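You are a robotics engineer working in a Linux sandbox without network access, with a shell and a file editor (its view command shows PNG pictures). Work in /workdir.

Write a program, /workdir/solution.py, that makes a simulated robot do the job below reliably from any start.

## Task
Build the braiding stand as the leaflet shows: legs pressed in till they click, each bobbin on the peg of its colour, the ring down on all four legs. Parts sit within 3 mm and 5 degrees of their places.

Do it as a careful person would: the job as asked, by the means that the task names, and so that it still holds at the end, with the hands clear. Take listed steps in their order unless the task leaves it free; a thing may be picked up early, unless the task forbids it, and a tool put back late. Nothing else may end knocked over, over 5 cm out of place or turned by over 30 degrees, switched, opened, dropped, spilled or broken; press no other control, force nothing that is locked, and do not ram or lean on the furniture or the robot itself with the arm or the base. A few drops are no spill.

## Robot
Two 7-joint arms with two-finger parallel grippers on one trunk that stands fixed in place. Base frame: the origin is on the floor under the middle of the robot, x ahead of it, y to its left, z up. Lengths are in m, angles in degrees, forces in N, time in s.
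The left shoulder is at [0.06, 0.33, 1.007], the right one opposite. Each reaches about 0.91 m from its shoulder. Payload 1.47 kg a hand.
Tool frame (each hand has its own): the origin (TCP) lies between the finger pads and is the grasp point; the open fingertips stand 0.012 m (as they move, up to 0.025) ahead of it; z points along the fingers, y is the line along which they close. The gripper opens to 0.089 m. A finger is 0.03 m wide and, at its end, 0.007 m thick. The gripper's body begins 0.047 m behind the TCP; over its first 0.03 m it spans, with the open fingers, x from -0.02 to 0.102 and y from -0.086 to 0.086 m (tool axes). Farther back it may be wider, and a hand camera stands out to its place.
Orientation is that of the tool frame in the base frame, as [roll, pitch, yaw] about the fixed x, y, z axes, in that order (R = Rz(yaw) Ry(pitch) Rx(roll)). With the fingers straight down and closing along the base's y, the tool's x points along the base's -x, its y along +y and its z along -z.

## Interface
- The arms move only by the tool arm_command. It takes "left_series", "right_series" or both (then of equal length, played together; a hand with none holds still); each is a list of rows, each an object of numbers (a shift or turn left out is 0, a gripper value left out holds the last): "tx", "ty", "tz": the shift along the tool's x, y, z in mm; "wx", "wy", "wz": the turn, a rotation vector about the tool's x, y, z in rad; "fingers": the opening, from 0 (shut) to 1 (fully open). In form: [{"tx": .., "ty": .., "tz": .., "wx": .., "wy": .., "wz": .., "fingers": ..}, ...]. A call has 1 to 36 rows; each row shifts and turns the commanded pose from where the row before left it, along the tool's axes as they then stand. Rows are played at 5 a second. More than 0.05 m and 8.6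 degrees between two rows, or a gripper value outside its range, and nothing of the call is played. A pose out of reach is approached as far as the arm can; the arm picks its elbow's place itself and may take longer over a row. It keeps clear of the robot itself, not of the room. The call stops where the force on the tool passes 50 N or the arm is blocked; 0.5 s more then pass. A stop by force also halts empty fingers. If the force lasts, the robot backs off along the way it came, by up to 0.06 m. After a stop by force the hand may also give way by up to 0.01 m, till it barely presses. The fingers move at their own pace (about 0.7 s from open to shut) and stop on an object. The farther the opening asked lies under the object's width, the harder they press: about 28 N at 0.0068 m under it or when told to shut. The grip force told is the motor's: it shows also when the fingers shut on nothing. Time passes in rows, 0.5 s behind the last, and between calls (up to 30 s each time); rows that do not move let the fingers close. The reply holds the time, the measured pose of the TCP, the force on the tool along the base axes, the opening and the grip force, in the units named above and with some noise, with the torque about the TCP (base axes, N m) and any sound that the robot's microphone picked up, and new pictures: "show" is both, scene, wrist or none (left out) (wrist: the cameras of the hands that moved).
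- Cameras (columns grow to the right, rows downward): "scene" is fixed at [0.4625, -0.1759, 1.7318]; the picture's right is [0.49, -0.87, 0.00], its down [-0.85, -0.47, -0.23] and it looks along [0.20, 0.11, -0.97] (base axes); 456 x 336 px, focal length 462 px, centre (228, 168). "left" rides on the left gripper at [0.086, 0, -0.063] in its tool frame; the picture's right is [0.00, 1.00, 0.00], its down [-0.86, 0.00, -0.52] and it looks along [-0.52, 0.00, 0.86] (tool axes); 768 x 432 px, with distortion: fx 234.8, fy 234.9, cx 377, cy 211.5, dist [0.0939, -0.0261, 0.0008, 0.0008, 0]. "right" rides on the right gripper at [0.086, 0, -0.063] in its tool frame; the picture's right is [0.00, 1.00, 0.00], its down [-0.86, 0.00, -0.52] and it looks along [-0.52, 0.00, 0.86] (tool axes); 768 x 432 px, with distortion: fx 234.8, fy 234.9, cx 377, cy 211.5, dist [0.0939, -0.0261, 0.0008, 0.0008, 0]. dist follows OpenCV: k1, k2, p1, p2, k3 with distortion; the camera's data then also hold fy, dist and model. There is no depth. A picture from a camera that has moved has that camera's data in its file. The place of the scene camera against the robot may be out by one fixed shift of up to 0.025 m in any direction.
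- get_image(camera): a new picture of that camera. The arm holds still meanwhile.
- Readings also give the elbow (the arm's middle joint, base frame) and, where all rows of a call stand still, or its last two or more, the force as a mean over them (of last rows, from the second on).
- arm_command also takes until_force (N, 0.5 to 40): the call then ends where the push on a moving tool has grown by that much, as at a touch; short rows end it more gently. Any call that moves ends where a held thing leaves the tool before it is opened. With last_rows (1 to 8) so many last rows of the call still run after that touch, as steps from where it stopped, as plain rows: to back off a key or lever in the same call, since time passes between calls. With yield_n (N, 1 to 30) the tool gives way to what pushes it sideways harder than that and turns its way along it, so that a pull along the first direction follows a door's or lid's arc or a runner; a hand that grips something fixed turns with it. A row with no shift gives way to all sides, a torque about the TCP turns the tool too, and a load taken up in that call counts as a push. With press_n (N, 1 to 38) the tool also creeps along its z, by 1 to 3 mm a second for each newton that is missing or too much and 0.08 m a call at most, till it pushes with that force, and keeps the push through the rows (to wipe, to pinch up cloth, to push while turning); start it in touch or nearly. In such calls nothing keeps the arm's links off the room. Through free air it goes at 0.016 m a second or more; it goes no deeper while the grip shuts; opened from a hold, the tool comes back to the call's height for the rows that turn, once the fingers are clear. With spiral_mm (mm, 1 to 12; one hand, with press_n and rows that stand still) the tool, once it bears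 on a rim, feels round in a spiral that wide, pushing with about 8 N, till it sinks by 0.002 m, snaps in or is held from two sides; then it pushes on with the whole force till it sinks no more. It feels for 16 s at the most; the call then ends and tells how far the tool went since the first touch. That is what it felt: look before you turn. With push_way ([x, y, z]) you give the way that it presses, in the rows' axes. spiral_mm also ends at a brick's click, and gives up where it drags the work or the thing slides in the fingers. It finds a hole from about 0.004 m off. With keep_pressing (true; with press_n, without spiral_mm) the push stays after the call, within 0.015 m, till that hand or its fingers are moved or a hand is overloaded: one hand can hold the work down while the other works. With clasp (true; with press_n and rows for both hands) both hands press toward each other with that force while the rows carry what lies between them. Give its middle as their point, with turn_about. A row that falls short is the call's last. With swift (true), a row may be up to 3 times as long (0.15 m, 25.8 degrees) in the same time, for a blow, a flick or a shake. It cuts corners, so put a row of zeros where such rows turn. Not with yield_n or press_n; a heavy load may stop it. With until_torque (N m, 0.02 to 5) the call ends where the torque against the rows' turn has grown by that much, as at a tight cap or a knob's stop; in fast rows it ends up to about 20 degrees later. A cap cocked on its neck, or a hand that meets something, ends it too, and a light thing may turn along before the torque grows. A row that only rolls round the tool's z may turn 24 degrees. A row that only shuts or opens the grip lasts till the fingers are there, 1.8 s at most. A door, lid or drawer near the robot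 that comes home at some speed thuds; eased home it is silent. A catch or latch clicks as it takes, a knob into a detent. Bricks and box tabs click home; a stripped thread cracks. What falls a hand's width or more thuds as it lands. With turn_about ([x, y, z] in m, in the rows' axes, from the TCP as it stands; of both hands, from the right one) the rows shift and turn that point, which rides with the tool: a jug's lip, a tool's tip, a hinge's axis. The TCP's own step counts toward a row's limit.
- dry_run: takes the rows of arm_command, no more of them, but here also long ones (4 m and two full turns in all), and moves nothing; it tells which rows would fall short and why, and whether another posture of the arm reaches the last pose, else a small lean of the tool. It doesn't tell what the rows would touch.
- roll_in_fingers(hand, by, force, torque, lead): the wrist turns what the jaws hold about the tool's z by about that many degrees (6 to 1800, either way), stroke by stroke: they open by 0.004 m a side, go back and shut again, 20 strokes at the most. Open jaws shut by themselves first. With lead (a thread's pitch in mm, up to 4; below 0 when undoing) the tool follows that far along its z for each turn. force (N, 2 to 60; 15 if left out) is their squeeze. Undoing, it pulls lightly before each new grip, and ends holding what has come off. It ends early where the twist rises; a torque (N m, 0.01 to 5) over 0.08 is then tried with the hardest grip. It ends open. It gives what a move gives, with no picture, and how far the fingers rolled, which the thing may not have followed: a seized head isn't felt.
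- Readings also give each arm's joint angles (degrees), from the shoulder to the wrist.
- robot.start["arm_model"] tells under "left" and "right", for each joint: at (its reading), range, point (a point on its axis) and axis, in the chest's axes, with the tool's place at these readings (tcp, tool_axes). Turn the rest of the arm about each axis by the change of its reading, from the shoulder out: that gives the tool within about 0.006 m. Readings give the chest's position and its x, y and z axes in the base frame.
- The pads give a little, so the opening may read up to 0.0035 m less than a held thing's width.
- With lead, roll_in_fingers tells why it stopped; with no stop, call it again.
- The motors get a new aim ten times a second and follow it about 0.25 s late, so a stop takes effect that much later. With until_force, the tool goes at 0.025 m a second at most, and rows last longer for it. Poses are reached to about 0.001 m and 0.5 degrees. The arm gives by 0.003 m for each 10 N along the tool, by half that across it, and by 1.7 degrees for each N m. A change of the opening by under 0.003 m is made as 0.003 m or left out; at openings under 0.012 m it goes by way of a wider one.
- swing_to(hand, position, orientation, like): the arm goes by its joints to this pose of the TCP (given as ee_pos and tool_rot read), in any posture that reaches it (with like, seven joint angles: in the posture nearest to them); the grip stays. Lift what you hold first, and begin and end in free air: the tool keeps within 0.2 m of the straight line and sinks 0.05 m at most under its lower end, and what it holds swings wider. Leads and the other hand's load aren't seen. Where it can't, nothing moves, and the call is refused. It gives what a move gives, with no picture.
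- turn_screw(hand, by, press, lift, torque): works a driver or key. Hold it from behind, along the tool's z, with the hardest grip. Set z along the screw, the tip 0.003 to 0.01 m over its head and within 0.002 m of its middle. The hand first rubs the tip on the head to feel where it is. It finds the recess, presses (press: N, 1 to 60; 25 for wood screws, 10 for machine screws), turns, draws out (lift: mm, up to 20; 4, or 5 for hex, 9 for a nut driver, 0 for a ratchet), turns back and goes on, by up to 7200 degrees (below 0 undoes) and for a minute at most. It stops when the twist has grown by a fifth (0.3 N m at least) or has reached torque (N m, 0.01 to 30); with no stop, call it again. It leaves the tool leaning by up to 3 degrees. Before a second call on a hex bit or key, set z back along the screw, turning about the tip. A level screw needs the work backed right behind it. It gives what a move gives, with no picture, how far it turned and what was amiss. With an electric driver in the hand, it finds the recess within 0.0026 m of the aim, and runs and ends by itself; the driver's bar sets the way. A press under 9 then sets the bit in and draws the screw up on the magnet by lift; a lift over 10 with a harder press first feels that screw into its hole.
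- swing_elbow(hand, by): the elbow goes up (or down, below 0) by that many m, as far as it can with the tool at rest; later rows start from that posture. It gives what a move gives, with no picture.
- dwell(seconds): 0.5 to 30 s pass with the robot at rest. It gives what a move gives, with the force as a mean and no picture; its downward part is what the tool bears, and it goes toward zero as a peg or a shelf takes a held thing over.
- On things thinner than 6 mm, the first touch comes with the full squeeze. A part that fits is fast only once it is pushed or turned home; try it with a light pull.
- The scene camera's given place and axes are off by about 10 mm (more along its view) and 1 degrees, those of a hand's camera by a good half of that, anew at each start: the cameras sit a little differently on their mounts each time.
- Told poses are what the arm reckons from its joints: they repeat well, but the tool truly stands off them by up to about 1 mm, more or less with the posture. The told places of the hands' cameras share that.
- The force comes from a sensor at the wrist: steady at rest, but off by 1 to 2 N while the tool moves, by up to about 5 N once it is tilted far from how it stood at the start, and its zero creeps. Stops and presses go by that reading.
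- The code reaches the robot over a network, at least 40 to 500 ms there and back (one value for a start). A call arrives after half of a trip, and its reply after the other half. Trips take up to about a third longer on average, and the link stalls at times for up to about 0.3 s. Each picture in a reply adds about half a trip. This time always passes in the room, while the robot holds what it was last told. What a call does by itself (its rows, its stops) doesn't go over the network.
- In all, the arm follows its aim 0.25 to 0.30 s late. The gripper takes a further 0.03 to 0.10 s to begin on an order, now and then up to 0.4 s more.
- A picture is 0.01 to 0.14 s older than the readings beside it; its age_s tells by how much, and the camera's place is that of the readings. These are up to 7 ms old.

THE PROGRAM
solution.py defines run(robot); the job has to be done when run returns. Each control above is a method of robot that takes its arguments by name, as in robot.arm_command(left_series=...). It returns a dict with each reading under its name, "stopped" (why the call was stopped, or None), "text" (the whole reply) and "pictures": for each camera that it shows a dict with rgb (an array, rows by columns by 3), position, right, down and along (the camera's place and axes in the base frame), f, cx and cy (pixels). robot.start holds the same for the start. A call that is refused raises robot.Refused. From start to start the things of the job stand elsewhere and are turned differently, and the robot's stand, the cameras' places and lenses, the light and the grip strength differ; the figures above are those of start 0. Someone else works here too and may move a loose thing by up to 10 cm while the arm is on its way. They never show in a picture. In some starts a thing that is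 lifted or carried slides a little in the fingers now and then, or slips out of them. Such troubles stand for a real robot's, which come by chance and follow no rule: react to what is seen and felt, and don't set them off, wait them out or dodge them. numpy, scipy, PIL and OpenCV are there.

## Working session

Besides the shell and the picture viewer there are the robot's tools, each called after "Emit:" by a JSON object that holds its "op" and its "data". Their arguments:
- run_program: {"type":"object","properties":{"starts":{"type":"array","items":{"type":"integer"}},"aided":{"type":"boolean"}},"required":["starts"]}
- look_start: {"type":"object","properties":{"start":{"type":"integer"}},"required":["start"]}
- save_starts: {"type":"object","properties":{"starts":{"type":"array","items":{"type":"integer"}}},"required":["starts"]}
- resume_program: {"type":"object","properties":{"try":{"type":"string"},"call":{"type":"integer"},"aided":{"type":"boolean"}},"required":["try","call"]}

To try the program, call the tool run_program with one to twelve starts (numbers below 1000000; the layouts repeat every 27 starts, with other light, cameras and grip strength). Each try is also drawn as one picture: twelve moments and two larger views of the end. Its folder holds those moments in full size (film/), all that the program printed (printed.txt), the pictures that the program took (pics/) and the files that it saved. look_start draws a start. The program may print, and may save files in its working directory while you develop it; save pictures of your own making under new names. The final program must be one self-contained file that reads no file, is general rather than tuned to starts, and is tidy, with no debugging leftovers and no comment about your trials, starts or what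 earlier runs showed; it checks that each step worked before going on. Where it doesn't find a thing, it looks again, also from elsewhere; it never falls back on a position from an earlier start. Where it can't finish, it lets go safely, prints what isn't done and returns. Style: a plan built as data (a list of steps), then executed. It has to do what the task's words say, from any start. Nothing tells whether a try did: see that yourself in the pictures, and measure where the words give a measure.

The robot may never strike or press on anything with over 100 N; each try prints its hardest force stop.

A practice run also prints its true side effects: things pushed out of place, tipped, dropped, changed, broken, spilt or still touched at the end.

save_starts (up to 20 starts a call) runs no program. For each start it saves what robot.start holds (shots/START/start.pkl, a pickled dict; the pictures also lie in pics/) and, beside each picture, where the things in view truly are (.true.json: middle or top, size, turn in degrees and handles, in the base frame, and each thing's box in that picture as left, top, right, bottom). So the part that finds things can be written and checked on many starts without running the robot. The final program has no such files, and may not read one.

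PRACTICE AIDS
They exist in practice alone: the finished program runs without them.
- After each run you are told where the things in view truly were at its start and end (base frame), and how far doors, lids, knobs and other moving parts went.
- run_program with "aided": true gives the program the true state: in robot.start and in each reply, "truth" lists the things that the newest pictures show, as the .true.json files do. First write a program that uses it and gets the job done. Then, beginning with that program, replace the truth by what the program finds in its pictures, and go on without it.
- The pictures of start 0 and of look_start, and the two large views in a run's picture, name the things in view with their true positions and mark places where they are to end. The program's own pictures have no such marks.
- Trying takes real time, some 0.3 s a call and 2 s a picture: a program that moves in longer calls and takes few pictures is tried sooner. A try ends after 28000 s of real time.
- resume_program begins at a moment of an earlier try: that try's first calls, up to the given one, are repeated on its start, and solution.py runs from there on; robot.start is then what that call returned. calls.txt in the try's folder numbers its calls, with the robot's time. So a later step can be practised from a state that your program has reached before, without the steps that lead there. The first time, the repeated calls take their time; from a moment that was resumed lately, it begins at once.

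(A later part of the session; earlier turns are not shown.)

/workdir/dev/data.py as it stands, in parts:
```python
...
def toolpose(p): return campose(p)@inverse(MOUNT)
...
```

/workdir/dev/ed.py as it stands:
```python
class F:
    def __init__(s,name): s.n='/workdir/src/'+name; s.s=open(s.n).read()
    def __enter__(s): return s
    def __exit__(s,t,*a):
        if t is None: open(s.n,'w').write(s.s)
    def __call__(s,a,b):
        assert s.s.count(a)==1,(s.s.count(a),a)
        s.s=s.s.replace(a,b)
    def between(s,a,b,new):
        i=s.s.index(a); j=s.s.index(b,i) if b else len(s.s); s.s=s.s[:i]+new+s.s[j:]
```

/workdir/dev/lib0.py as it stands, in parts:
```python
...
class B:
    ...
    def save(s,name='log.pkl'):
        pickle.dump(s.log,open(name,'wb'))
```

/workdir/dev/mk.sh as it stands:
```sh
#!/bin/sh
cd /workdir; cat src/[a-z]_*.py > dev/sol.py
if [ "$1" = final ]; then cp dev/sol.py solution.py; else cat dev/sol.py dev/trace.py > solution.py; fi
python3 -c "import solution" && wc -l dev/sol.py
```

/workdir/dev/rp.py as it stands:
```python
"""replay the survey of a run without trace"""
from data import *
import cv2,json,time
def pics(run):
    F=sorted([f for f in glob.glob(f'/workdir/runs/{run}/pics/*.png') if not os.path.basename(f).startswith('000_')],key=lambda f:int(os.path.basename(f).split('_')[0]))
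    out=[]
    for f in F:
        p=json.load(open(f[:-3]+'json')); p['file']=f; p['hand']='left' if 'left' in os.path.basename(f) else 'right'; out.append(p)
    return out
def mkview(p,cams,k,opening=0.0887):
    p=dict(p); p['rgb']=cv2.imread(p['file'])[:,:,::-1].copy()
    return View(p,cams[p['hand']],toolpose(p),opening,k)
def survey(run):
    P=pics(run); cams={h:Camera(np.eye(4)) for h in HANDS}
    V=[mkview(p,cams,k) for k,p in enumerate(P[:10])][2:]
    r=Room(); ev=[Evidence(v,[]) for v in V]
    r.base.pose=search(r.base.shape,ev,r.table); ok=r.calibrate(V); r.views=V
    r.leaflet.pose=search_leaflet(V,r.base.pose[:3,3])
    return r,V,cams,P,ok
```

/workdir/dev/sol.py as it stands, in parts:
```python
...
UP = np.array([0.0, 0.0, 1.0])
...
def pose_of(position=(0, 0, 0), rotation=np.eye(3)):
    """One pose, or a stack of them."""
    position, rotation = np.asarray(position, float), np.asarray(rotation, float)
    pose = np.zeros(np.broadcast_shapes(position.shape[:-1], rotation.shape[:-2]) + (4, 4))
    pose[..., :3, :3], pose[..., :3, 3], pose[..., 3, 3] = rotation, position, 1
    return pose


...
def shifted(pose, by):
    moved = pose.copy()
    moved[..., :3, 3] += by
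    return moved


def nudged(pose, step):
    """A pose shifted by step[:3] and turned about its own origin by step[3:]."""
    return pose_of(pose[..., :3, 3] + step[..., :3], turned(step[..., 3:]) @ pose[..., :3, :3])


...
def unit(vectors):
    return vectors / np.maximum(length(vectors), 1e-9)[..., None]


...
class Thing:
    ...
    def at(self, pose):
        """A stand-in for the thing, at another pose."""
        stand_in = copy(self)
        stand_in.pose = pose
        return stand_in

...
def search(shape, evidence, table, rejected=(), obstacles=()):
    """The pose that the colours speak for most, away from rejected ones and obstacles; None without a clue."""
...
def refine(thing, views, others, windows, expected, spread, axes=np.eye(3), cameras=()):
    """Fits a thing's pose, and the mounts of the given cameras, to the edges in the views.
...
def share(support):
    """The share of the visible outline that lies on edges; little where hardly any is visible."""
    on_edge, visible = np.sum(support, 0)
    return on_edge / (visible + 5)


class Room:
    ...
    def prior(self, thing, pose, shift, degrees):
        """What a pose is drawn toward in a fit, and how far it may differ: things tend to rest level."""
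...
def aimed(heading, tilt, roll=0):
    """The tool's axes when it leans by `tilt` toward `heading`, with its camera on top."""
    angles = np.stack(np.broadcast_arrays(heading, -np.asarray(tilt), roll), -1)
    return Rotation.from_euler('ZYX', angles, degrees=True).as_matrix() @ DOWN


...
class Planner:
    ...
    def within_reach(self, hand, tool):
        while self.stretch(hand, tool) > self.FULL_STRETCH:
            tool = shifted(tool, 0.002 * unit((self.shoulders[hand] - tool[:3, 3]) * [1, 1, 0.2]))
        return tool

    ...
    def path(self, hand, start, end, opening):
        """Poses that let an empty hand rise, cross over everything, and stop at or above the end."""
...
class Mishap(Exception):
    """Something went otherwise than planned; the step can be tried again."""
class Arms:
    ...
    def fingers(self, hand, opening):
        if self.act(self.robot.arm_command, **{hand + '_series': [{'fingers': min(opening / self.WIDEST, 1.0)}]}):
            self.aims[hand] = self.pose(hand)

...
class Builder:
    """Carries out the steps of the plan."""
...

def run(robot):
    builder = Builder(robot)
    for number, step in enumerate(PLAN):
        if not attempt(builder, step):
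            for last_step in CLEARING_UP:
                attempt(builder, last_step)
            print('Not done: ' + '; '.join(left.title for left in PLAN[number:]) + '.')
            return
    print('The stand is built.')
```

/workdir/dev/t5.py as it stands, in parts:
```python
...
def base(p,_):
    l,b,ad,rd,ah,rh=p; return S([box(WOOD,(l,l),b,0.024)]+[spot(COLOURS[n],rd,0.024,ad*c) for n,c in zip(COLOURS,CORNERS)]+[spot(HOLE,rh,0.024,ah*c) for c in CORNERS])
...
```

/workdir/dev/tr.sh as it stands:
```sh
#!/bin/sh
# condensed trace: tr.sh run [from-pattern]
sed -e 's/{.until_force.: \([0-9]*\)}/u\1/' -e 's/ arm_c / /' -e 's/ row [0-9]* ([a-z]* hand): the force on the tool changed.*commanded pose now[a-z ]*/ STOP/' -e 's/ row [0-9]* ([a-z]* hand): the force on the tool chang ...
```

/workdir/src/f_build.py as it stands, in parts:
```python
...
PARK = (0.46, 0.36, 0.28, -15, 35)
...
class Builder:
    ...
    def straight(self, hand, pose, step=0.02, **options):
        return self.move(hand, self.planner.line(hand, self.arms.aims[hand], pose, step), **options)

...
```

```bash
cd /workdir/dev; cat > q1.py <<'E'
from rp import *
r,V,cams,P,ok=survey('040_start104')
b0=r.base.pose.copy()
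for k,p in enumerate(P):
    n=int(os.path.basename(p['file']).split('_')[0])
    if 85<n<170:
        v=mkview(p,cams,k,0.03)
        out=[]
        for pose in (b0,shifted(nudged(b0,np.r_[0,0,0,0,0,0.052]),np.array([0.016,0.019,0]))):
            t=r.base.at(pose); s=refine(t,[v],[],(6,4,3,2),*r.prior(t,pose,0.002,2)); out.append('%.2f (%d) %s'%(share(s),s[0,1],t.pose[:2,3]))
        print(n,toolpose(p)[:3,3].round(3),*out,sep=' | ')
E
python3 q1.py; ./tr.sh 041_start94 | awk '/put the green/{f=1} /put the blue/{f=0} f' | grep -E "CHOOSE|look|find|MISHAP|held|STOP| [lr] 1 " | cut -c1-170 | head -40
```

```text
86 | [ 0.697 -0.138  0.909] | 0.89 (223) [ 0.6608 -0.1   ] | 0.07 (221) [ 0.6778 -0.0809]
92 | [0.571 0.158 0.923] | 0.86 (268) [ 0.6612 -0.1001] | 0.08 (270) [ 0.6771 -0.0816]
95 | [0.571 0.158 0.886] | 0.85 (272) [ 0.6609 -0.1004] | 0.06 (268) [ 0.6763 -0.0815]
103 | [0.571 0.159 0.866] | 0.78 (239) [ 0.661  -0.1005] | 0.09 (251) [ 0.6763 -0.0817]
108 | [ 0.694 -0.06   0.86 ] | 0.81 (243) [ 0.6604 -0.0997] | 0.05 (276) [ 0.6764 -0.0822]
122 | [ 0.694 -0.057  0.858] | 0.86 (248) [ 0.6603 -0.0998] | 0.04 (278) [ 0.676  -0.0815]
130 | [0.687 0.158 1.019] | 0.08 (252) [ 0.661  -0.0987] | 0.83 (254) [ 0.6773 -0.0807]
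134 | [0.687 0.158 0.886] | 0.11 (229) [ 0.6614 -0.0988] | 0.79 (256) [ 0.6772 -0.0806]
138 | [0.687 0.159 0.886] | 0.11 (230) [ 0.6612 -0.0985] | 0.81 (257) [ 0.6773 -0.0808]
145 | [0.687 0.158 0.867] | 0.10 (206) [ 0.6609 -0.0993] | 0.75 (238) [ 0.6771 -0.081 ]
150 | [ 0.637 -0.12   0.861] | 0.06 (251) [ 0.6617 -0.099 ] | 0.66 (235) [ 0.6771 -0.0809]
166 | [ 0.637 -0.119  0.879] | 0.04 (248) [ 0.6623 -0.099 ] | 0.69 (228) [ 0.6774 -0.0809]
 CHOOSE green bobbin right cost 13.1 final [.7459 .0900 .7808|-55.7 14.3 23.2] [.7330 -.1268 .7958|44.9 40.0 0.2] .0356
 look 31 ?green bobbin err[-0.4 7.5 2.3] t32.7/42
 look 32 ?green bobbin err[-0.4 7.5 2.3] t32.7/42
164 304s r 1 [.7451 .0905 .7810|-55.7 14.3 23.2] o0.0 F [-0.1 -0.2 0.4]
165 306s r 1 [.7451 .0905 .7810|-55.7 14.3 23.2] o42.8 F [0. -0.3 0.4]
 look 33 
 MISHAP the fingers have missed the green bobbin
 find 1 green bobbin LOST
 look 34 
 find 2 green bobbin LOST
 look 35 
 find 3 green bobbin err[-1. 0.8 0.7] t90.0/90
 CHOOSE green bobbin left cost 23.8 RELAY [.7927 .0854 .7709|-66.0 50.0 0.0] [.6092 .3042 .7715|45.0 -40.0 0.0] .0356
 look 36 green bobbin err[-1.1 1. 0.7] t90.0/90
 look 37 green bobbin err[-1.1 0.4 0.7] t90.0/90
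190 358s l 1 [.7929 .0853 .7712|-66.3 50.1 -0.1] o36.1 F [-0.6 -0.1 0.1]
 held 38 False green bobbin err[-0.6 0.4 0.1] t89.7/90 chg [-0.8 -1.5 -0. -0. -0. -0. ]
 look 38 
 CHOOSE green bobbin left cost 17.5 RELAY [.7930 .0853 .8204|-66.5 49.7 0.2] [.6084 .3051 .7724|44.8 -40.0 0.1] .0361
 held 39 False green bobbin err[1.3 -0.8 0.2] t0.2/0 chg [0.5 -0.7 0. 0. -0. 0. ]
 look 39 
199 379s l 23 u3 [.6082 .3053 .7719|45.0 -39.7 0.3] o36.1 F [0.7 0.2 1.1] J STOP
200 381s l 1 [.6082 .3053 .7719|45.0 -39.7 0.3] o42.8 F [0.7 0.2 0.9]
 look 40 green bobbin [601.8 295.6 760.9] t0
 CHOOSE green bobbin right cost 3.6 final [.5953 .2891 .7766|44.9 50.0 0.1] [.7371 -.1262 .8010|59.8 50.0 0.2] .0356
 look 41 green bobbin [597.1 297. 760.9] t0
 look 42 green bobbin [596.7 295.5 761. ] t0
215 414s r 1 [.5898 .2888 .7764|45.2 49.8 -0.2] o36.1 F [0. 0. 0.9]
 held 43 False green bobbin err[-2.6 -1.1 1.3] t0.2/0 chg [0.1 -0.2 0. 0. 0. -0. ]
 look 43 
 CHOOSE green bobbin right cost 1.0 final [.5901 .2893 .8265|45.2 49.8 -0.2] [.7373 -.1262 .8005|59.9 50.0 0.2] .0361
 held 44 False green bobbin err[-1.8 -0.6 2.3] t0.1/0 chg [-0.1 -0. 0. 0. 0. 0. ]
 look 44 base err[-1.8 0.2 1.8] t0.1/0 y0.3
 held 45 False green bobbin err[-1.9 -1.4 1.7] t0.2/0 chg [0.7 -0.4 0. -0. -0. -0. ]
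 look 45 base err[-1.9 0.1 1.7] t0.1/0 y0.3
228 441s r 31 u8 [.7355 -.1251 .8217|60.4 50.2 -0.4] o36.1 F [0.8 -0.3 0.8] J STOP
230 445s r 13 u4 [.7356 -.1257 .8014|60.5 50.7 -0.5] o36.1 F [0.7 0.3 1.2] J STOP
231 446s r 1 [.7355 -.1256 .8014|60.5 50.7 -0.5] o43.7 F [0.5 0.4 1. ]
 look 46 base err[-2. 0. 2.] t0.2/0 y0.1; green bobbin err[-1.6 -1.3 2.2] t0.0/0
```

```bash
cd /workdir/dev; ./tr.sh 041_start104 | awk '/by the blue/{f=1} /by the red/{f=0} f' | cut -c1-150 | sed -n 1,48p; sed -n 78,108p ../runs/040_start104/calls.txt | tr '\n' ';'
```

```text
== press in the leg by the blue peg
 CHOOSE leg left cost 0.1 final [.5712 .1571 .8162|-15.1 40.0 0.1] [.6973 -.0594 .8103|-30.0 40.0 -0.1] .0216
71 137s l 2 [.6976 -.1383 .9243|-40.9 30.1 -0.1] o30.3 F [-1.1 0.4 0. ]
72 141s l 13 [.5706 .1573 .9242|-15.0 40.1 -0.1] o39.6 F [-1.4 1. 0. ] J [17 2 -5 140 -41 -2 39] 
 look 15 leg err[1.3 1. -0.6] t0.1/0
75 146s l 3 u6 [.5716 .1572 .8865|-15.0 39.9 -0.1] o39.6 F [-1.3 0.8 0.1]
 look 16 leg err[1.3 0.9 -0.6] t0.1/0
78 150s l 2 [.5716 .1582 .8766|-15.0 40.1 -0.1] o39.6 F [-1.2 1.1 0.1]
79 154s l 5 u6 [.5708 .1580 .8163|-15.0 40.0 -0.1] o39.6 F [-1.3 0.8 0.1]
80 155s l 1 [.5708 .1581 .8163|-15.0 40.0 -0.1] o21.6 F [-1.4 0.9 0.2]
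81 157s l 6 [.5709 .1581 .8658|-14.9 40.0 -0.1] o21.6 F [-1.4 0.8 -0.1]
 held 17 False leg err[1.5 0.6 -1.7] t0.1/0 chg [1.5 1.3 -0.6 -0.1 -0. 0. ]
 look 17 
 CHOOSE leg left cost 0.2 final [.5709 .1581 .8656|-15.0 40.0 -0.1] [.6956 -.0599 .8107|-35.5 39.9 -0.0] .0216
85 167s l 25 [.6961 -.0595 .8593|-35.7 40.1 0.3] o21.6 F [-1.7 0.8 0. ] J [7 46 25 89 -49 10 30] 
 held 18 False leg err[1. 0. -1.8] t0.2/0 chg [-0.6 0.7 0.1 -0. 0. -0. ]
 look 18 base err[1.2 0.2 -0.4] t0.2/0 y-0.1
 slide_in [.6964 -.0602 .8108|-35.5 39.9 -0.1]
88 172s l 3 u5 [.6962 -.0596 .8358|-35.5 39.7 -0.1] o21.6 F [-1.7 0.7 0.1]
89 176s l 29 u8 [.6966 -.0604 .8108|-35.6 40.0 -0.1] o21.6 F [-2.1 1. 1.6] J STOP
90 177s l 2 [.6967 -.0605 .8108|-35.6 40.1 -0.0] o21.6 F [-4.1 2.4 5.7]
91 178s l 2 [.6962 -.0601 .8107|-35.6 40.6 -0.1] o21.6 F [-1.7 0.6 8.3]
92 179s l 2 [.6965 -.0602 .8107|-35.4 40.1 -0.4] o21.6 F [-1.2 1.1 11.9]
93 181s l 2 [.6966 -.0605 .8106|-35.6 40.0 -0.1] o21.6 F [-2.3 1.1 15.7]
94 182s l 2 [.6966 -.0605 .8106|-35.6 39.9 -0.1] o21.6 F [-1.2 1.1 19.3]
95 183s l 2 [.6966 -.0604 .8059|-35.6 39.9 -0.1] o21.6 F [-0.8 0.4 18.5] J heard: snap
96 185s l 3 [.6966 -.0604 .8059|-35.6 39.9 -0.1] o21.6 F [-1.6 0.5 0.8]
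97 186s l 1 [.6966 -.0604 .8058|-35.6 39.9 -0.1] o29.7 F [-1.9 0.8 0.1]
98 188s l 5 [.6967 -.0603 .8752|-35.6 39.9 -0.1] o29.7 F [-1.6 0.9 0.1]
 look 19 base err[1.1 0.3 -0.4] t0.1/0 y-0.1; leg err[1.1 0.2 -1.2] t0.0/0
== press in the leg by the yellow peg
 CHOOSE leg left cost 0.1 final [.6873 .1576 .8162|-15.2 40.0 0.2] [.6200 -.1363 .8105|-44.9 40.0 -0.1] .0216
102 195s l 3 [.6969 -.0602 .9165|-35.6 39.8 -0.1] o29.7 F [-1.5 0.9 0.1]
103 198s l 10 [.6870 .1573 .9155|-15.0 40.0 0.1] o39.6 F [-1.4 0.8 0.2] J [-8 22 21 115 -45 5 36] 
 look 20 leg err[1.4 0.9 -0.8] t0.1/0
106 203s l 3 u6 [.6873 .1576 .8860|-15.0 40.0 0.1] o39.6 F [-1.5 0.8 0.2]
 look 21 leg err[1.5 1.1 -0.7] t0.0/0
109 207s l 2 [.6871 .1572 .8760|-15.0 40.0 0.1] o39.6 F [-1.4 0.9 0.3]
110 210s l 4 u6 [.6871 .1587 .8164|-15.0 40.0 0.1] o39.6 F [-1.3 0.8 0.5]
111 212s l 1 [.6874 .1578 .8165|-15.0 40.0 -0.0] o21.6 F [-1.7 0.5 0.4]
112 214s l 6 [.6873 .1581 .8664|-14.9 40.0 0.1] o21.6 F [-1.5 1. 0.1]
 held 22 False leg err[0.8 1. -1.6] t0.0/0 chg [0.4 1.7 -1.2 -0.1 0. 0. ]
 look 22 
 CHOOSE leg left cost 0.5 final [.6873 .1579 .8662|-15.0 40.0 0.1] [.6186 -.1377 .8115|-46.0 40.0 0.0] .0216
116 225s l 29 [.6188 -.1378 .8617|-45.6 39.8 -0.3] o21.6 F [-1.7 0.9 -0.1] J [11 44 29 94 -52 10 30] 
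 held 23 False leg err[1.5 0.3 -1.7] t0.4/0 chg [0.1 -0.1 0.5 -0. -0. 0. ]
 look 23 base err[1.5 -0.2 -0.6] t0.0/0 y0.0
 slide_in [.6188 -.1380 .8108|-46.0 40.0 0.1]
78 154.4 s arm_command;79 157.9 s arm_command;80 159.4 s arm_command;81 161.5 s arm_command;82 162.8 s dwell;83 163.2 s get_image;84 165.4 s dry_run;85 171.5 s arm_command;86 172.8 s dwell;87 173.2 s get_image;88 176.9 s arm_command;89 180.1 s arm_command;90 181.5 s arm_command;91 182.8 s arm_command;92 184.1 s arm_command;93 185.4 s arm_command;94 186.7 s arm_command;95 188.3 s arm_command;96 189.6 s arm_command;97 191.2 s arm_command;98 192.6 s dwell;99 192.9 s get_image;100 196.8 s dry_run;101 198.1 s arm_command;102 202.9 s swing_to;103 203.3 s dry_run;104 204.6 s arm_command;105 205.9 s dwell;106 206.4 s get_image;107 213.5 s arm_command;108 214.8 s dwell;
```

```bash
cd /workdir; python3 - <<'E'
from PIL import Image
W=Image.new('RGB',(768*2,432))
for i,n in enumerate(('122','130')): W.paste(Image.open(f'runs/040_start104/pics/{n}_left.png').convert('RGB'),(i*768,0))
W.save('v/s104.png')
E
```

```text
(no output)
```

View /workdir/v/s104.png

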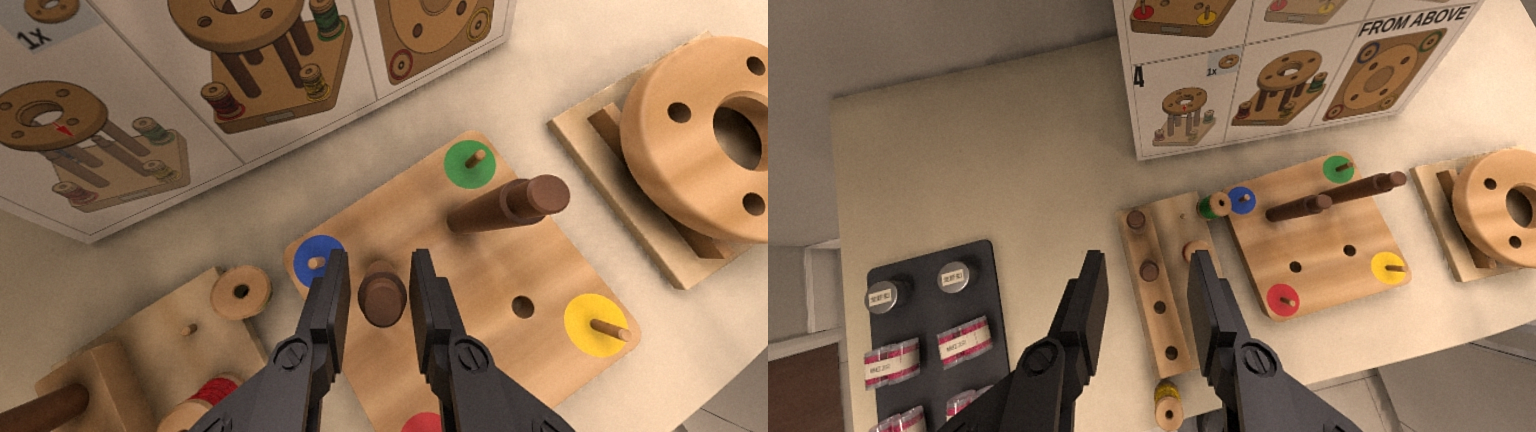

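```bash
cd /workdir; cat dev/sol.py > solution.py; cat >> solution.py <<'E'

def run(robot):
    np.set_printoptions(precision=3, suppress=True)
    s = robot.start
    print(s['text'][-900:])
    def rep(r):
        print(r['time_s'], r['left_ee_pos'], r['left_tool_rot'], r['left_joint angles'], r['left_elbow'], r['left_wrist_force'], r['stopped'], [l for l in r['text'].splitlines() if ':' not in l[:22] or l.startswith(('heard','row','the'))])
    class R:
        Refused = robot.Refused
        start = dict(pickle.load(open('start0.pkl','rb')), **{k: v for k, v in s.items()})
    import pickle
E
python3 - <<'E'
s=open('/workdir/solution.py').read()
s=s[:s.rindex('def run(robot):')]+'''def run(robot):
    np.set_printoptions(precision=3, suppress=True)
    def rep(r):
        print(r['time_s'], r['left_ee_pos'], r['left_tool_rot'], r['left_joint angles'], r['left_elbow'], r['left_wrist_force'], r['stopped'])
        print('   ', [l[:260] for l in r['text'].splitlines() if not l.startswith(('left_', 'right', 'chest', 'time_s'))])
    r = robot.start
    rep(r)
    T = pose_of(r['left_ee_pos'], Rotation.from_euler('xyz', r['left_tool_rot'], degrees=True).as_matrix())
    up = T[:3, :3].T @ UP * 20
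    rows = [dict(tx=up[0], ty=up[1], tz=up[2])] * 6
    print(robot.dry_run(left_series=rows)['text'][:700])
    rep(robot.arm_command(left_series=rows))
'''
open('/workdir/solution.py','w').write(s)
E
python3 -c "
import pickle;s=pickle.load(open('/workdir/shots/0/start.pkl','rb'));print(s['arm_model']['left']['range'])"
```

```text
[[-175.0, 175.0], [-116.0, 118.0], [-175.0, 175.0], [-3.0, 181.0], [-175.0, 175.0], [-95.0, 178.0], [-175.0, 175.0]]
```

Emit:
{"op": "resume_program", "data": {"try": "040_start104", "call": 97}}

```text
start 104: the program ran to its end; ended at 193 s after 2 calls; force stops 0; side effects: none; picture: runs/042_start104/film.png
truly, at the start (base frame, m): braiding stand base middle [0.66, -0.1, 0.763], turned -90.0 degrees; braiding bobbin middle [0.689, 0.086, 0.771], turned 10.0 degrees; braiding bobbin middle [0.514, 0.179, 0.76], turned -172.0 degrees; braiding bobbin middle [0.746, 0.033, 0.765], turned 80.0 degrees; braiding bobbin middle [0.631, 0.086, 0.771], turned -40.0 degrees; braiding ring middle [0.64, -0.345, 0.776], turned -93.0 degrees; stand leg middle [0.573, 0.156, 0.813], turned -90.0 degrees; stand leg middle [0.631, 0.156, 0.813], turned -90.0 degrees; stand leg middle [0.689, 0.156, 0.813], turned -90.0 degrees; stand leg middle [0.747, 0.156, 0.813], turned -90.0 degrees; leg board middle [0.66, 0.12, 0.755], turned -90.0 degrees; spool pack middle [0.572, 0.425, 0.759], turned -95.0 degrees; ring rest middle [0.64, -0.345, 0.753], turned -93.0 degrees; spool pack middle [0.66, 0.425, 0.759], turned -84.0 degrees; spool pack middle [0.572, 0.519, 0.759], turned -86.0 degrees
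truly, at the end (base frame, m): braiding stand base middle [0.66, -0.1, 0.763], turned -90.0 degrees; braiding bobbin middle [0.689, 0.086, 0.771], turned 10.0 degrees; braiding bobbin middle [0.514, 0.179, 0.76], turned -172.0 degrees; braiding bobbin middle [0.746, 0.033, 0.765], turned 80.0 degrees; braiding bobbin middle [0.631, 0.086, 0.771], turned -40.0 degrees; braiding ring middle [0.64, -0.345, 0.776], turned -93.0 degrees; stand leg middle [0.699, -0.061, 0.807], turned -111.0 degrees; stand leg middle [0.699, -0.139, 0.807], turned -121.0 degrees; stand leg middle [0.689, 0.156, 0.813], turned -90.0 degrees; stand leg middle [0.747, 0.156, 0.813], turned -90.0 degrees; leg board middle [0.66, 0.121, 0.755], turned -90.0 degrees; leaflet middle [0.932, -0.088, 0.873], turned -95.0 degrees; ring rest middle [0.64, -0.345, 0.753], turned -93.0 degrees; calculator middle [0.3, -0.58, 0.81], turned 174.0 degrees
191.2 [0.6944, -0.0581, 0.8589] [179.8, -39.5, -33.1] [41.0, 78.0, -71.7, 28.4, -96.8, -55.2, 156.5] [0.3121, 0.1771, 1.052] [-1.5, 1.0, 0.2] None
    ['left hand out of reach, approached as far as the arm can: row 4 (row 4: the arm is stretched; short by 0.017 m and 0.0 degrees)', "left joints allow a turn about the tool's z of: [330.0, -20.0]"]
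left hand would fall short: row 1, 3, 4, 5, 6 (row 1: the arm is stretched; short by 0.011 m and 0.0 degrees; another posture of the arm reaches the last pose)
192.6 [0.6927, -0.0576, 0.8673] [179.8, -39.6, -33.1] [43.2, 77.2, -74.7, 32.7, -93.3, -56.3, 154.0] [0.3052, 0.1691, 1.0591] [-1.6, 0.9, 0.2] None
    ['left hand out of reach, approached as far as the arm can: row 1 (row 1: the arm is stretched; short by 0.011 m and 0.0 degrees)', "left joints allow a turn about the tool's z of: [330.0, -20.0]"]
```

```bash
cd /workdir; python3 - <<'E'
import glob,re,os
n=0; low=[]; flips=0; tot=0
for tr in sorted(glob.glob('runs/0[234]*/trace.txt')):
    if int(tr[5:8])<22: continue
    last={}; 
    for l in open(tr):
        m=re.match(r'(\d+) (\d+)s (arm_c|swing) (\w) (\d+).*?\[([-\d. ]+)\|([-\d. ]+)\] o([\d.]+)',l)
        if not m: continue
        h=m.group(4); z=float(m.group(6).split()[2])
        J=re.search(r'J \[([-\d ]+)\]',l)
        if J:
            tot+=1; flips+=int(J.group(1).split()[5])<-20; last[h+'J']=J.group(1)
        if m.group(3)=='swing' and h in last:
            n+=1
            if last[h][0]<0.97: low.append((tr[5:-10],m.group(1),last[h],last.get(h+'P')))
        last[h]=(z,m.group(6),m.group(7),m.group(8)); last[h+'P']=last.get(h+'J')
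print(n,len(low),'flipped',flips,'of',tot)
for x in low: print(x[0],x[1],x[2][1:],re.sub(' +',' ',x[3] or ''))
E
```

```text
895 4 flipped 113 of 4108
026_start50 256 ('0.6586 -0.3901 0.9609', '64.7 54.9 0.0', '88.9') -18 71 -34 30 -93 -93 78
027_start31 248 ('0.5900 0.0236 0.8651', '-30.1 10.8 0.3', '0.0')  63 32 -48 113 -91 -20 104
034_start78 279 ('0.6377 -0.4738 0.9601', '57.8 54.6 0.1', '88.8')  144 -70 -173 28 -131 -85 83
041_start104 322 ('0.6584 -0.3897 0.9602', '65.1 54.9 -0.1', '88.8') -19 74 -35 25 -91 -94 80
```

```bash
cd /workdir/dev; ./tr.sh 027_start31 | grep -n -B9 -A3 "^248 " | cut -c1-260; ./tr.sh 041_start104 | grep -B4 -A1 "^322 " | cut -c1-260
```

```text
268- look 57 base [660. -48. 740.4] t0; red bobbin [585.7 26.1 785.4] t0
269-242 449s l 3 [.5922 .0225 .8420|-30.2 10.5 0.2] o0.0 F [0.1 0.6 0.3]
270-243 450s l 8 u4 [.5918 .0220 .8419|-30.2 10.5 0.2] o0.0 F [0. 0. 0.2]
271-244 451s l 5 [.5906 .0231 .8547|-30.1 10.5 0.2] o0.0 F [0. 0. 0.1]
272- look 58 
273- MISHAP the fingertips have missed the red bobbin
274-== check the legs and the bobbins
275-246 DRY left hand would fall short: row 1, 2, 3 (row 1: the arm is stretched; short by 0.019 m and 0.0 degrees; another posture of the arm reaches the last pose)
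276-247 453s l 7 [.5900 .0236 .8651|-30.1 10.8 0.3] o0.0 F [0. 0.2 0.4]
277:248 458s swing l 0 [.5201 .0323 1.0198|4.9 52.1 -0.0] o0.0 F [-1.1 0.7 0.6] J [-40 -26 74 132 -32 18 74] 
278-250 459s l 2 [.5202 .0320 1.0202|5.0 52.1 -0.2] o88.9 F [-0.9 0.7 0.6]
279- look 59 base [659.6 -48.9 740.3] t0; leg [698.5 -87.7 806.7] t0; leg [698.4 -9.9 805.9] t0; leg [620.7 -87.8 806.5] t0; leg [620.6 -10. 805.7] t0; green bobbin [733.8 -123. 784.4] t0; blue bobbin [733.6 25.4 785.3] t0; ?yellow bobbin [585.4 -123.2 783.8] 
280-253 465s l 11 [.6596 .2414 1.0203|-65.0 54.7 0.1] o88.9 F [-0.2 0.3 0.3] J [-50 19 50 107 49 49 -99] 
317 612s r 2 [.5222 -.1796 .9490|-4.8 51.6 -0.3] o88.8 F [0.1 -0.3 -0.3]
318 616s r 12 [.6604 -.3904 .9487|65.2 55.0 -0.2] o88.8 F [-0.3 -0.1 -0.6] J [-19 74 -35 25 -91 -94 80] 
 look 62 base err[1.1 1.1 -0.8] t0.0/0 y0.1; leg err[1.1 1.3 -2. ] t0.0/0; ?leg err[0.9 1.1 -2.6] t0.0/0; leg err[1.3 1.1 -2. ] t0.0/0; ?leg err[1.1 0.9 -2.4] t0.0/0; green bobbin err[1.4 1. -0.4] t0.0/0; ?blue bobbin err[1.2 2.4 -0.8] t0.0/0; yellow bobbin er
321 619s r 4 [.6584 -.3897 .9602|65.1 54.9 -0.1] o88.8 F [-0.6 -0.1 -0.7]
322 624s swing r 0 [.4596 -.3596 1.0191|15.0 34.8 -0.2] o88.8 F [0.1 -0.1 -0.5] J [-10 -36 1 153 26 33 -41] 
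324 628s l 14 [.5222 -.0201 1.0189|5.2 52.2 0.1] o88.8 F [-1.6 1. 0.1] J [-52 -50 87 124 23 22 38] 
```

```bash
cd /workdir/dev; python3 - <<'E'
from ed import F
with F('f_build.py') as f:
    f('''    def unwind(self, hand, pose):
        """Lifts a hand and swings it to a place high above a pose, with the arm in its usual posture."""
        height = self.room.table + PARK[2]
        here, there = (self.planner.within_reach(hand, shifted(tool, max(height - tool[2, 3], 0) * UP))
                       for tool in (self.arms.aims[hand], pose))
        if here[2, 3] > self.arms.pose(hand)[2, 3] + 0.01:
            self.straight(hand, here, 0.03)
''','''    def rise(self, hand, height):
        """Lifts a hand. Where the arm falls short, it also draws the hand in, along the faces of the fingers."""
        for slope in (0, 0.4, 0.8):
            tool = self.arms.aims[hand]
            inward, across = unit((self.arms.shoulders[hand] - tool[:3, 3]) * [1, 1, 0]), tool[:3, 1]
            way = (height - tool[2, 3]) * (UP + slope * (inward - across * (across @ inward)))
            if way[2] > 0.01:
                self.straight(hand, self.planner.within_reach(hand, shifted(tool, way)), 0.03)
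        if self.arms.pose(hand)[2, 3] < height - 0.07:
            raise Mishap('the hand does not rise clear of the things')

    def unwind(self, hand, pose):
        """Lifts a hand and swings it to a place high above a pose, with the arm in its usual posture."""
        height = self.room.table + PARK[2]
        there = self.planner.within_reach(hand, shifted(pose, max(height - pose[2, 3], 0) * UP))
        self.rise(hand, height)
''')
    f("    tries: int = 10\n","    tries: int = 15\n")
E
./mk.sh final; cd ..; python3 - <<'E'
import glob,re
for tr in sorted(glob.glob('runs/0[234]*/trace.txt')):
    if int(tr[5:8])<26: continue
    L=open(tr).read().split('\n')
    for i,l in enumerate(L):
        m=re.search(r'look (\d+) (\??)(\w+) bobbin err\[([^\]]*)\] t([\d.]+)/(\d+)$',l)
        if m and (5<float(m.group(5))<85 or 5<int(m.group(6))<85):
            nxt=next((x for x in L[i+1:] if re.search('look|MISHAP|held',x)),'')
            if 'look' in nxt and 'bobbin' in nxt: continue
            out=next((x.strip()[:44] for x in L[i+1:] if re.search('MISHAP|held',x)),'')
            print(tr[5:-10],m.group(1),m.group(2),re.sub(' +',' ',m.group(4)),m.group(5),m.group(6),'|',out[:44] if 'MISHAP' in out else 'ok')
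E
```

```text
1981 dev/sol.py
026_start50 31   0.2 -0.4 -1.2 24.0 23 | ok
029_start37 47  -0.4 -0. 1.5 34.0 35 | ok
029_start43 40  -0.7 3. 4.5 13.7 0 | MISHAP things are not quite as they seemed
030_start44 30  -0. -0.5 0.6 47.3 47 | ok
031_start55 31  -0.6 4.6 -3.8 0.0 16 | ok
031_start55 38  -1.5 1.7 7.6 90.0 80 | ok
032_start67 31  -0.2 0.1 1.1 34.2 33 | MISHAP the green bobbin lies otherwise than 
032_start67 32  -0.3 -0.1 1.  34.1 33 | MISHAP the fingers were stopped on the way t
032_start67 37  -0.2 -1.4 0.1 30.4 33 | ok
032_start69 31  -0.4 -1. -0.7 16.5 17 | MISHAP the green bobbin lies otherwise than 
032_start69 33  -0.3 -0.7 -0.9 15.3 17 | ok
034_start77 32  -1.3 0.6 -1.6 22.8 23 | ok
035_start77 31  -1. 0.9 -0.7 23.6 23 | ok
041_start104 31   1.1 -0.2 0.  22.5 22 | ok
041_start94 32 ? -0.4 7.5 2.3 32.7 42 | MISHAP the fingers have missed the green bob
```

```bash
cd /workdir; cp solution.py dev/final_v4.py; python3 - <<'E'
import pickle, numpy as np
s=pickle.load(open('/workdir/shots/0/start.pkl','rb'))
am={h:{'point':np.array(s['arm_model'][h]['point']).tolist()} for h in ('left','right')}
open('/workdir/solution.py','w').write(open('/workdir/dev/sol.py').read()+'''

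def run(robot):
    class Proxy:
        Refused = robot.Refused
        start = dict(robot.start, arm_model=%r)
        def __getattr__(self, name):
            def call(**k):
                r = getattr(robot, name)(**k)
                print(name, r.get('left_ee_pos'), r.get('left_wrist_force'), r.get('left_joint angles'), r.get('stopped'), 'short' in r['text'])
                return r
            return call
    b = Builder(Proxy())
    b.unwind('left', pose_of((0.687, 0.158, 0.886), aimed(-15, 40)))
''' % am)
E
```

```text
(no output)
```

Emit:
{"op": "resume_program", "data": {"try": "040_start104", "call": 97}}

```text
start 104: the program ran to its end; ended at 199 s after 3 calls; force stops 0; side effects: none; picture: runs/043_start104/film.png
truly, at the start (base frame, m): braiding stand base middle [0.66, -0.1, 0.763], turned -90.0 degrees; braiding bobbin middle [0.689, 0.086, 0.771], turned 10.0 degrees; braiding bobbin middle [0.514, 0.179, 0.76], turned -172.0 degrees; braiding bobbin middle [0.746, 0.033, 0.765], turned 80.0 degrees; braiding bobbin middle [0.631, 0.086, 0.771], turned -40.0 degrees; braiding ring middle [0.64, -0.345, 0.776], turned -93.0 degrees; stand leg middle [0.573, 0.156, 0.813], turned -90.0 degrees; stand leg middle [0.631, 0.156, 0.813], turned -90.0 degrees; stand leg middle [0.689, 0.156, 0.813], turned -90.0 degrees; stand leg middle [0.747, 0.156, 0.813], turned -90.0 degrees; leg board middle [0.66, 0.12, 0.755], turned -90.0 degrees; spool pack middle [0.572, 0.425, 0.759], turned -95.0 degrees; ring rest middle [0.64, -0.345, 0.753], turned -93.0 degrees; spool pack middle [0.66, 0.425, 0.759], turned -84.0 degrees; spool pack middle [0.572, 0.519, 0.759], turned -86.0 degrees
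truly, at the end (base frame, m): braiding stand base middle [0.66, -0.1, 0.763], turned -90.0 degrees; braiding bobbin middle [0.689, 0.086, 0.771], turned 10.0 degrees; braiding bobbin middle [0.514, 0.179, 0.76], turned -172.0 degrees; braiding bobbin middle [0.746, 0.033, 0.765], turned 80.0 degrees; braiding bobbin middle [0.631, 0.086, 0.771], turned -40.0 degrees; braiding ring middle [0.64, -0.345, 0.776], turned -93.0 degrees; stand leg middle [0.699, -0.061, 0.807], turned -111.0 degrees; stand leg middle [0.699, -0.139, 0.807], turned -121.0 degrees; stand leg middle [0.689, 0.156, 0.813], turned -90.0 degrees; stand leg middle [0.747, 0.156, 0.813], turned -90.0 degrees; leg board middle [0.66, 0.121, 0.755], turned -90.0 degrees; ring rest middle [0.64, -0.345, 0.753], turned -93.0 degrees; calculator middle [0.3, -0.58, 0.81], turned 174.0 degrees; spool pack middle [0.66, 0.425, 0.759], turned -84.0 degrees; clasp tin middle [0.748, 0.425, 0.756], turned -90.0 degrees; spool pack middle [0.572, 0.425, 0.759], turned -95.0 degrees
arm_command [0.6927, -0.0572, 0.8752] [-1.6, 0.8, 0.3] [38.9, 77.1, -70.7, 23.8, -99.8, -56.4, 159.8] None True
arm_command [0.644, -0.0258, 1.0203] [-1.6, 0.9, 0.1] [53.9, 56.8, -73.5, 51.9, -105.4, -64.3, 147.8] None False
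swing_to [0.6861, 0.158, 1.0204] [-1.5, 1.1, 0.3] [1.1, 10.7, 14.6, 113.2, -7.1, 16.4, 5.4] None False
```

```bash
cd /workdir; dev/mk.sh final; cmp solution.py dev/final_v4.py && echo same; awk 'length>120' solution.py | wc -l; python3 -m pyflakes solution.py 2>&1 | head
```

```text
1981 dev/sol.py
same
0
python3.13: No module named pyflakes
```

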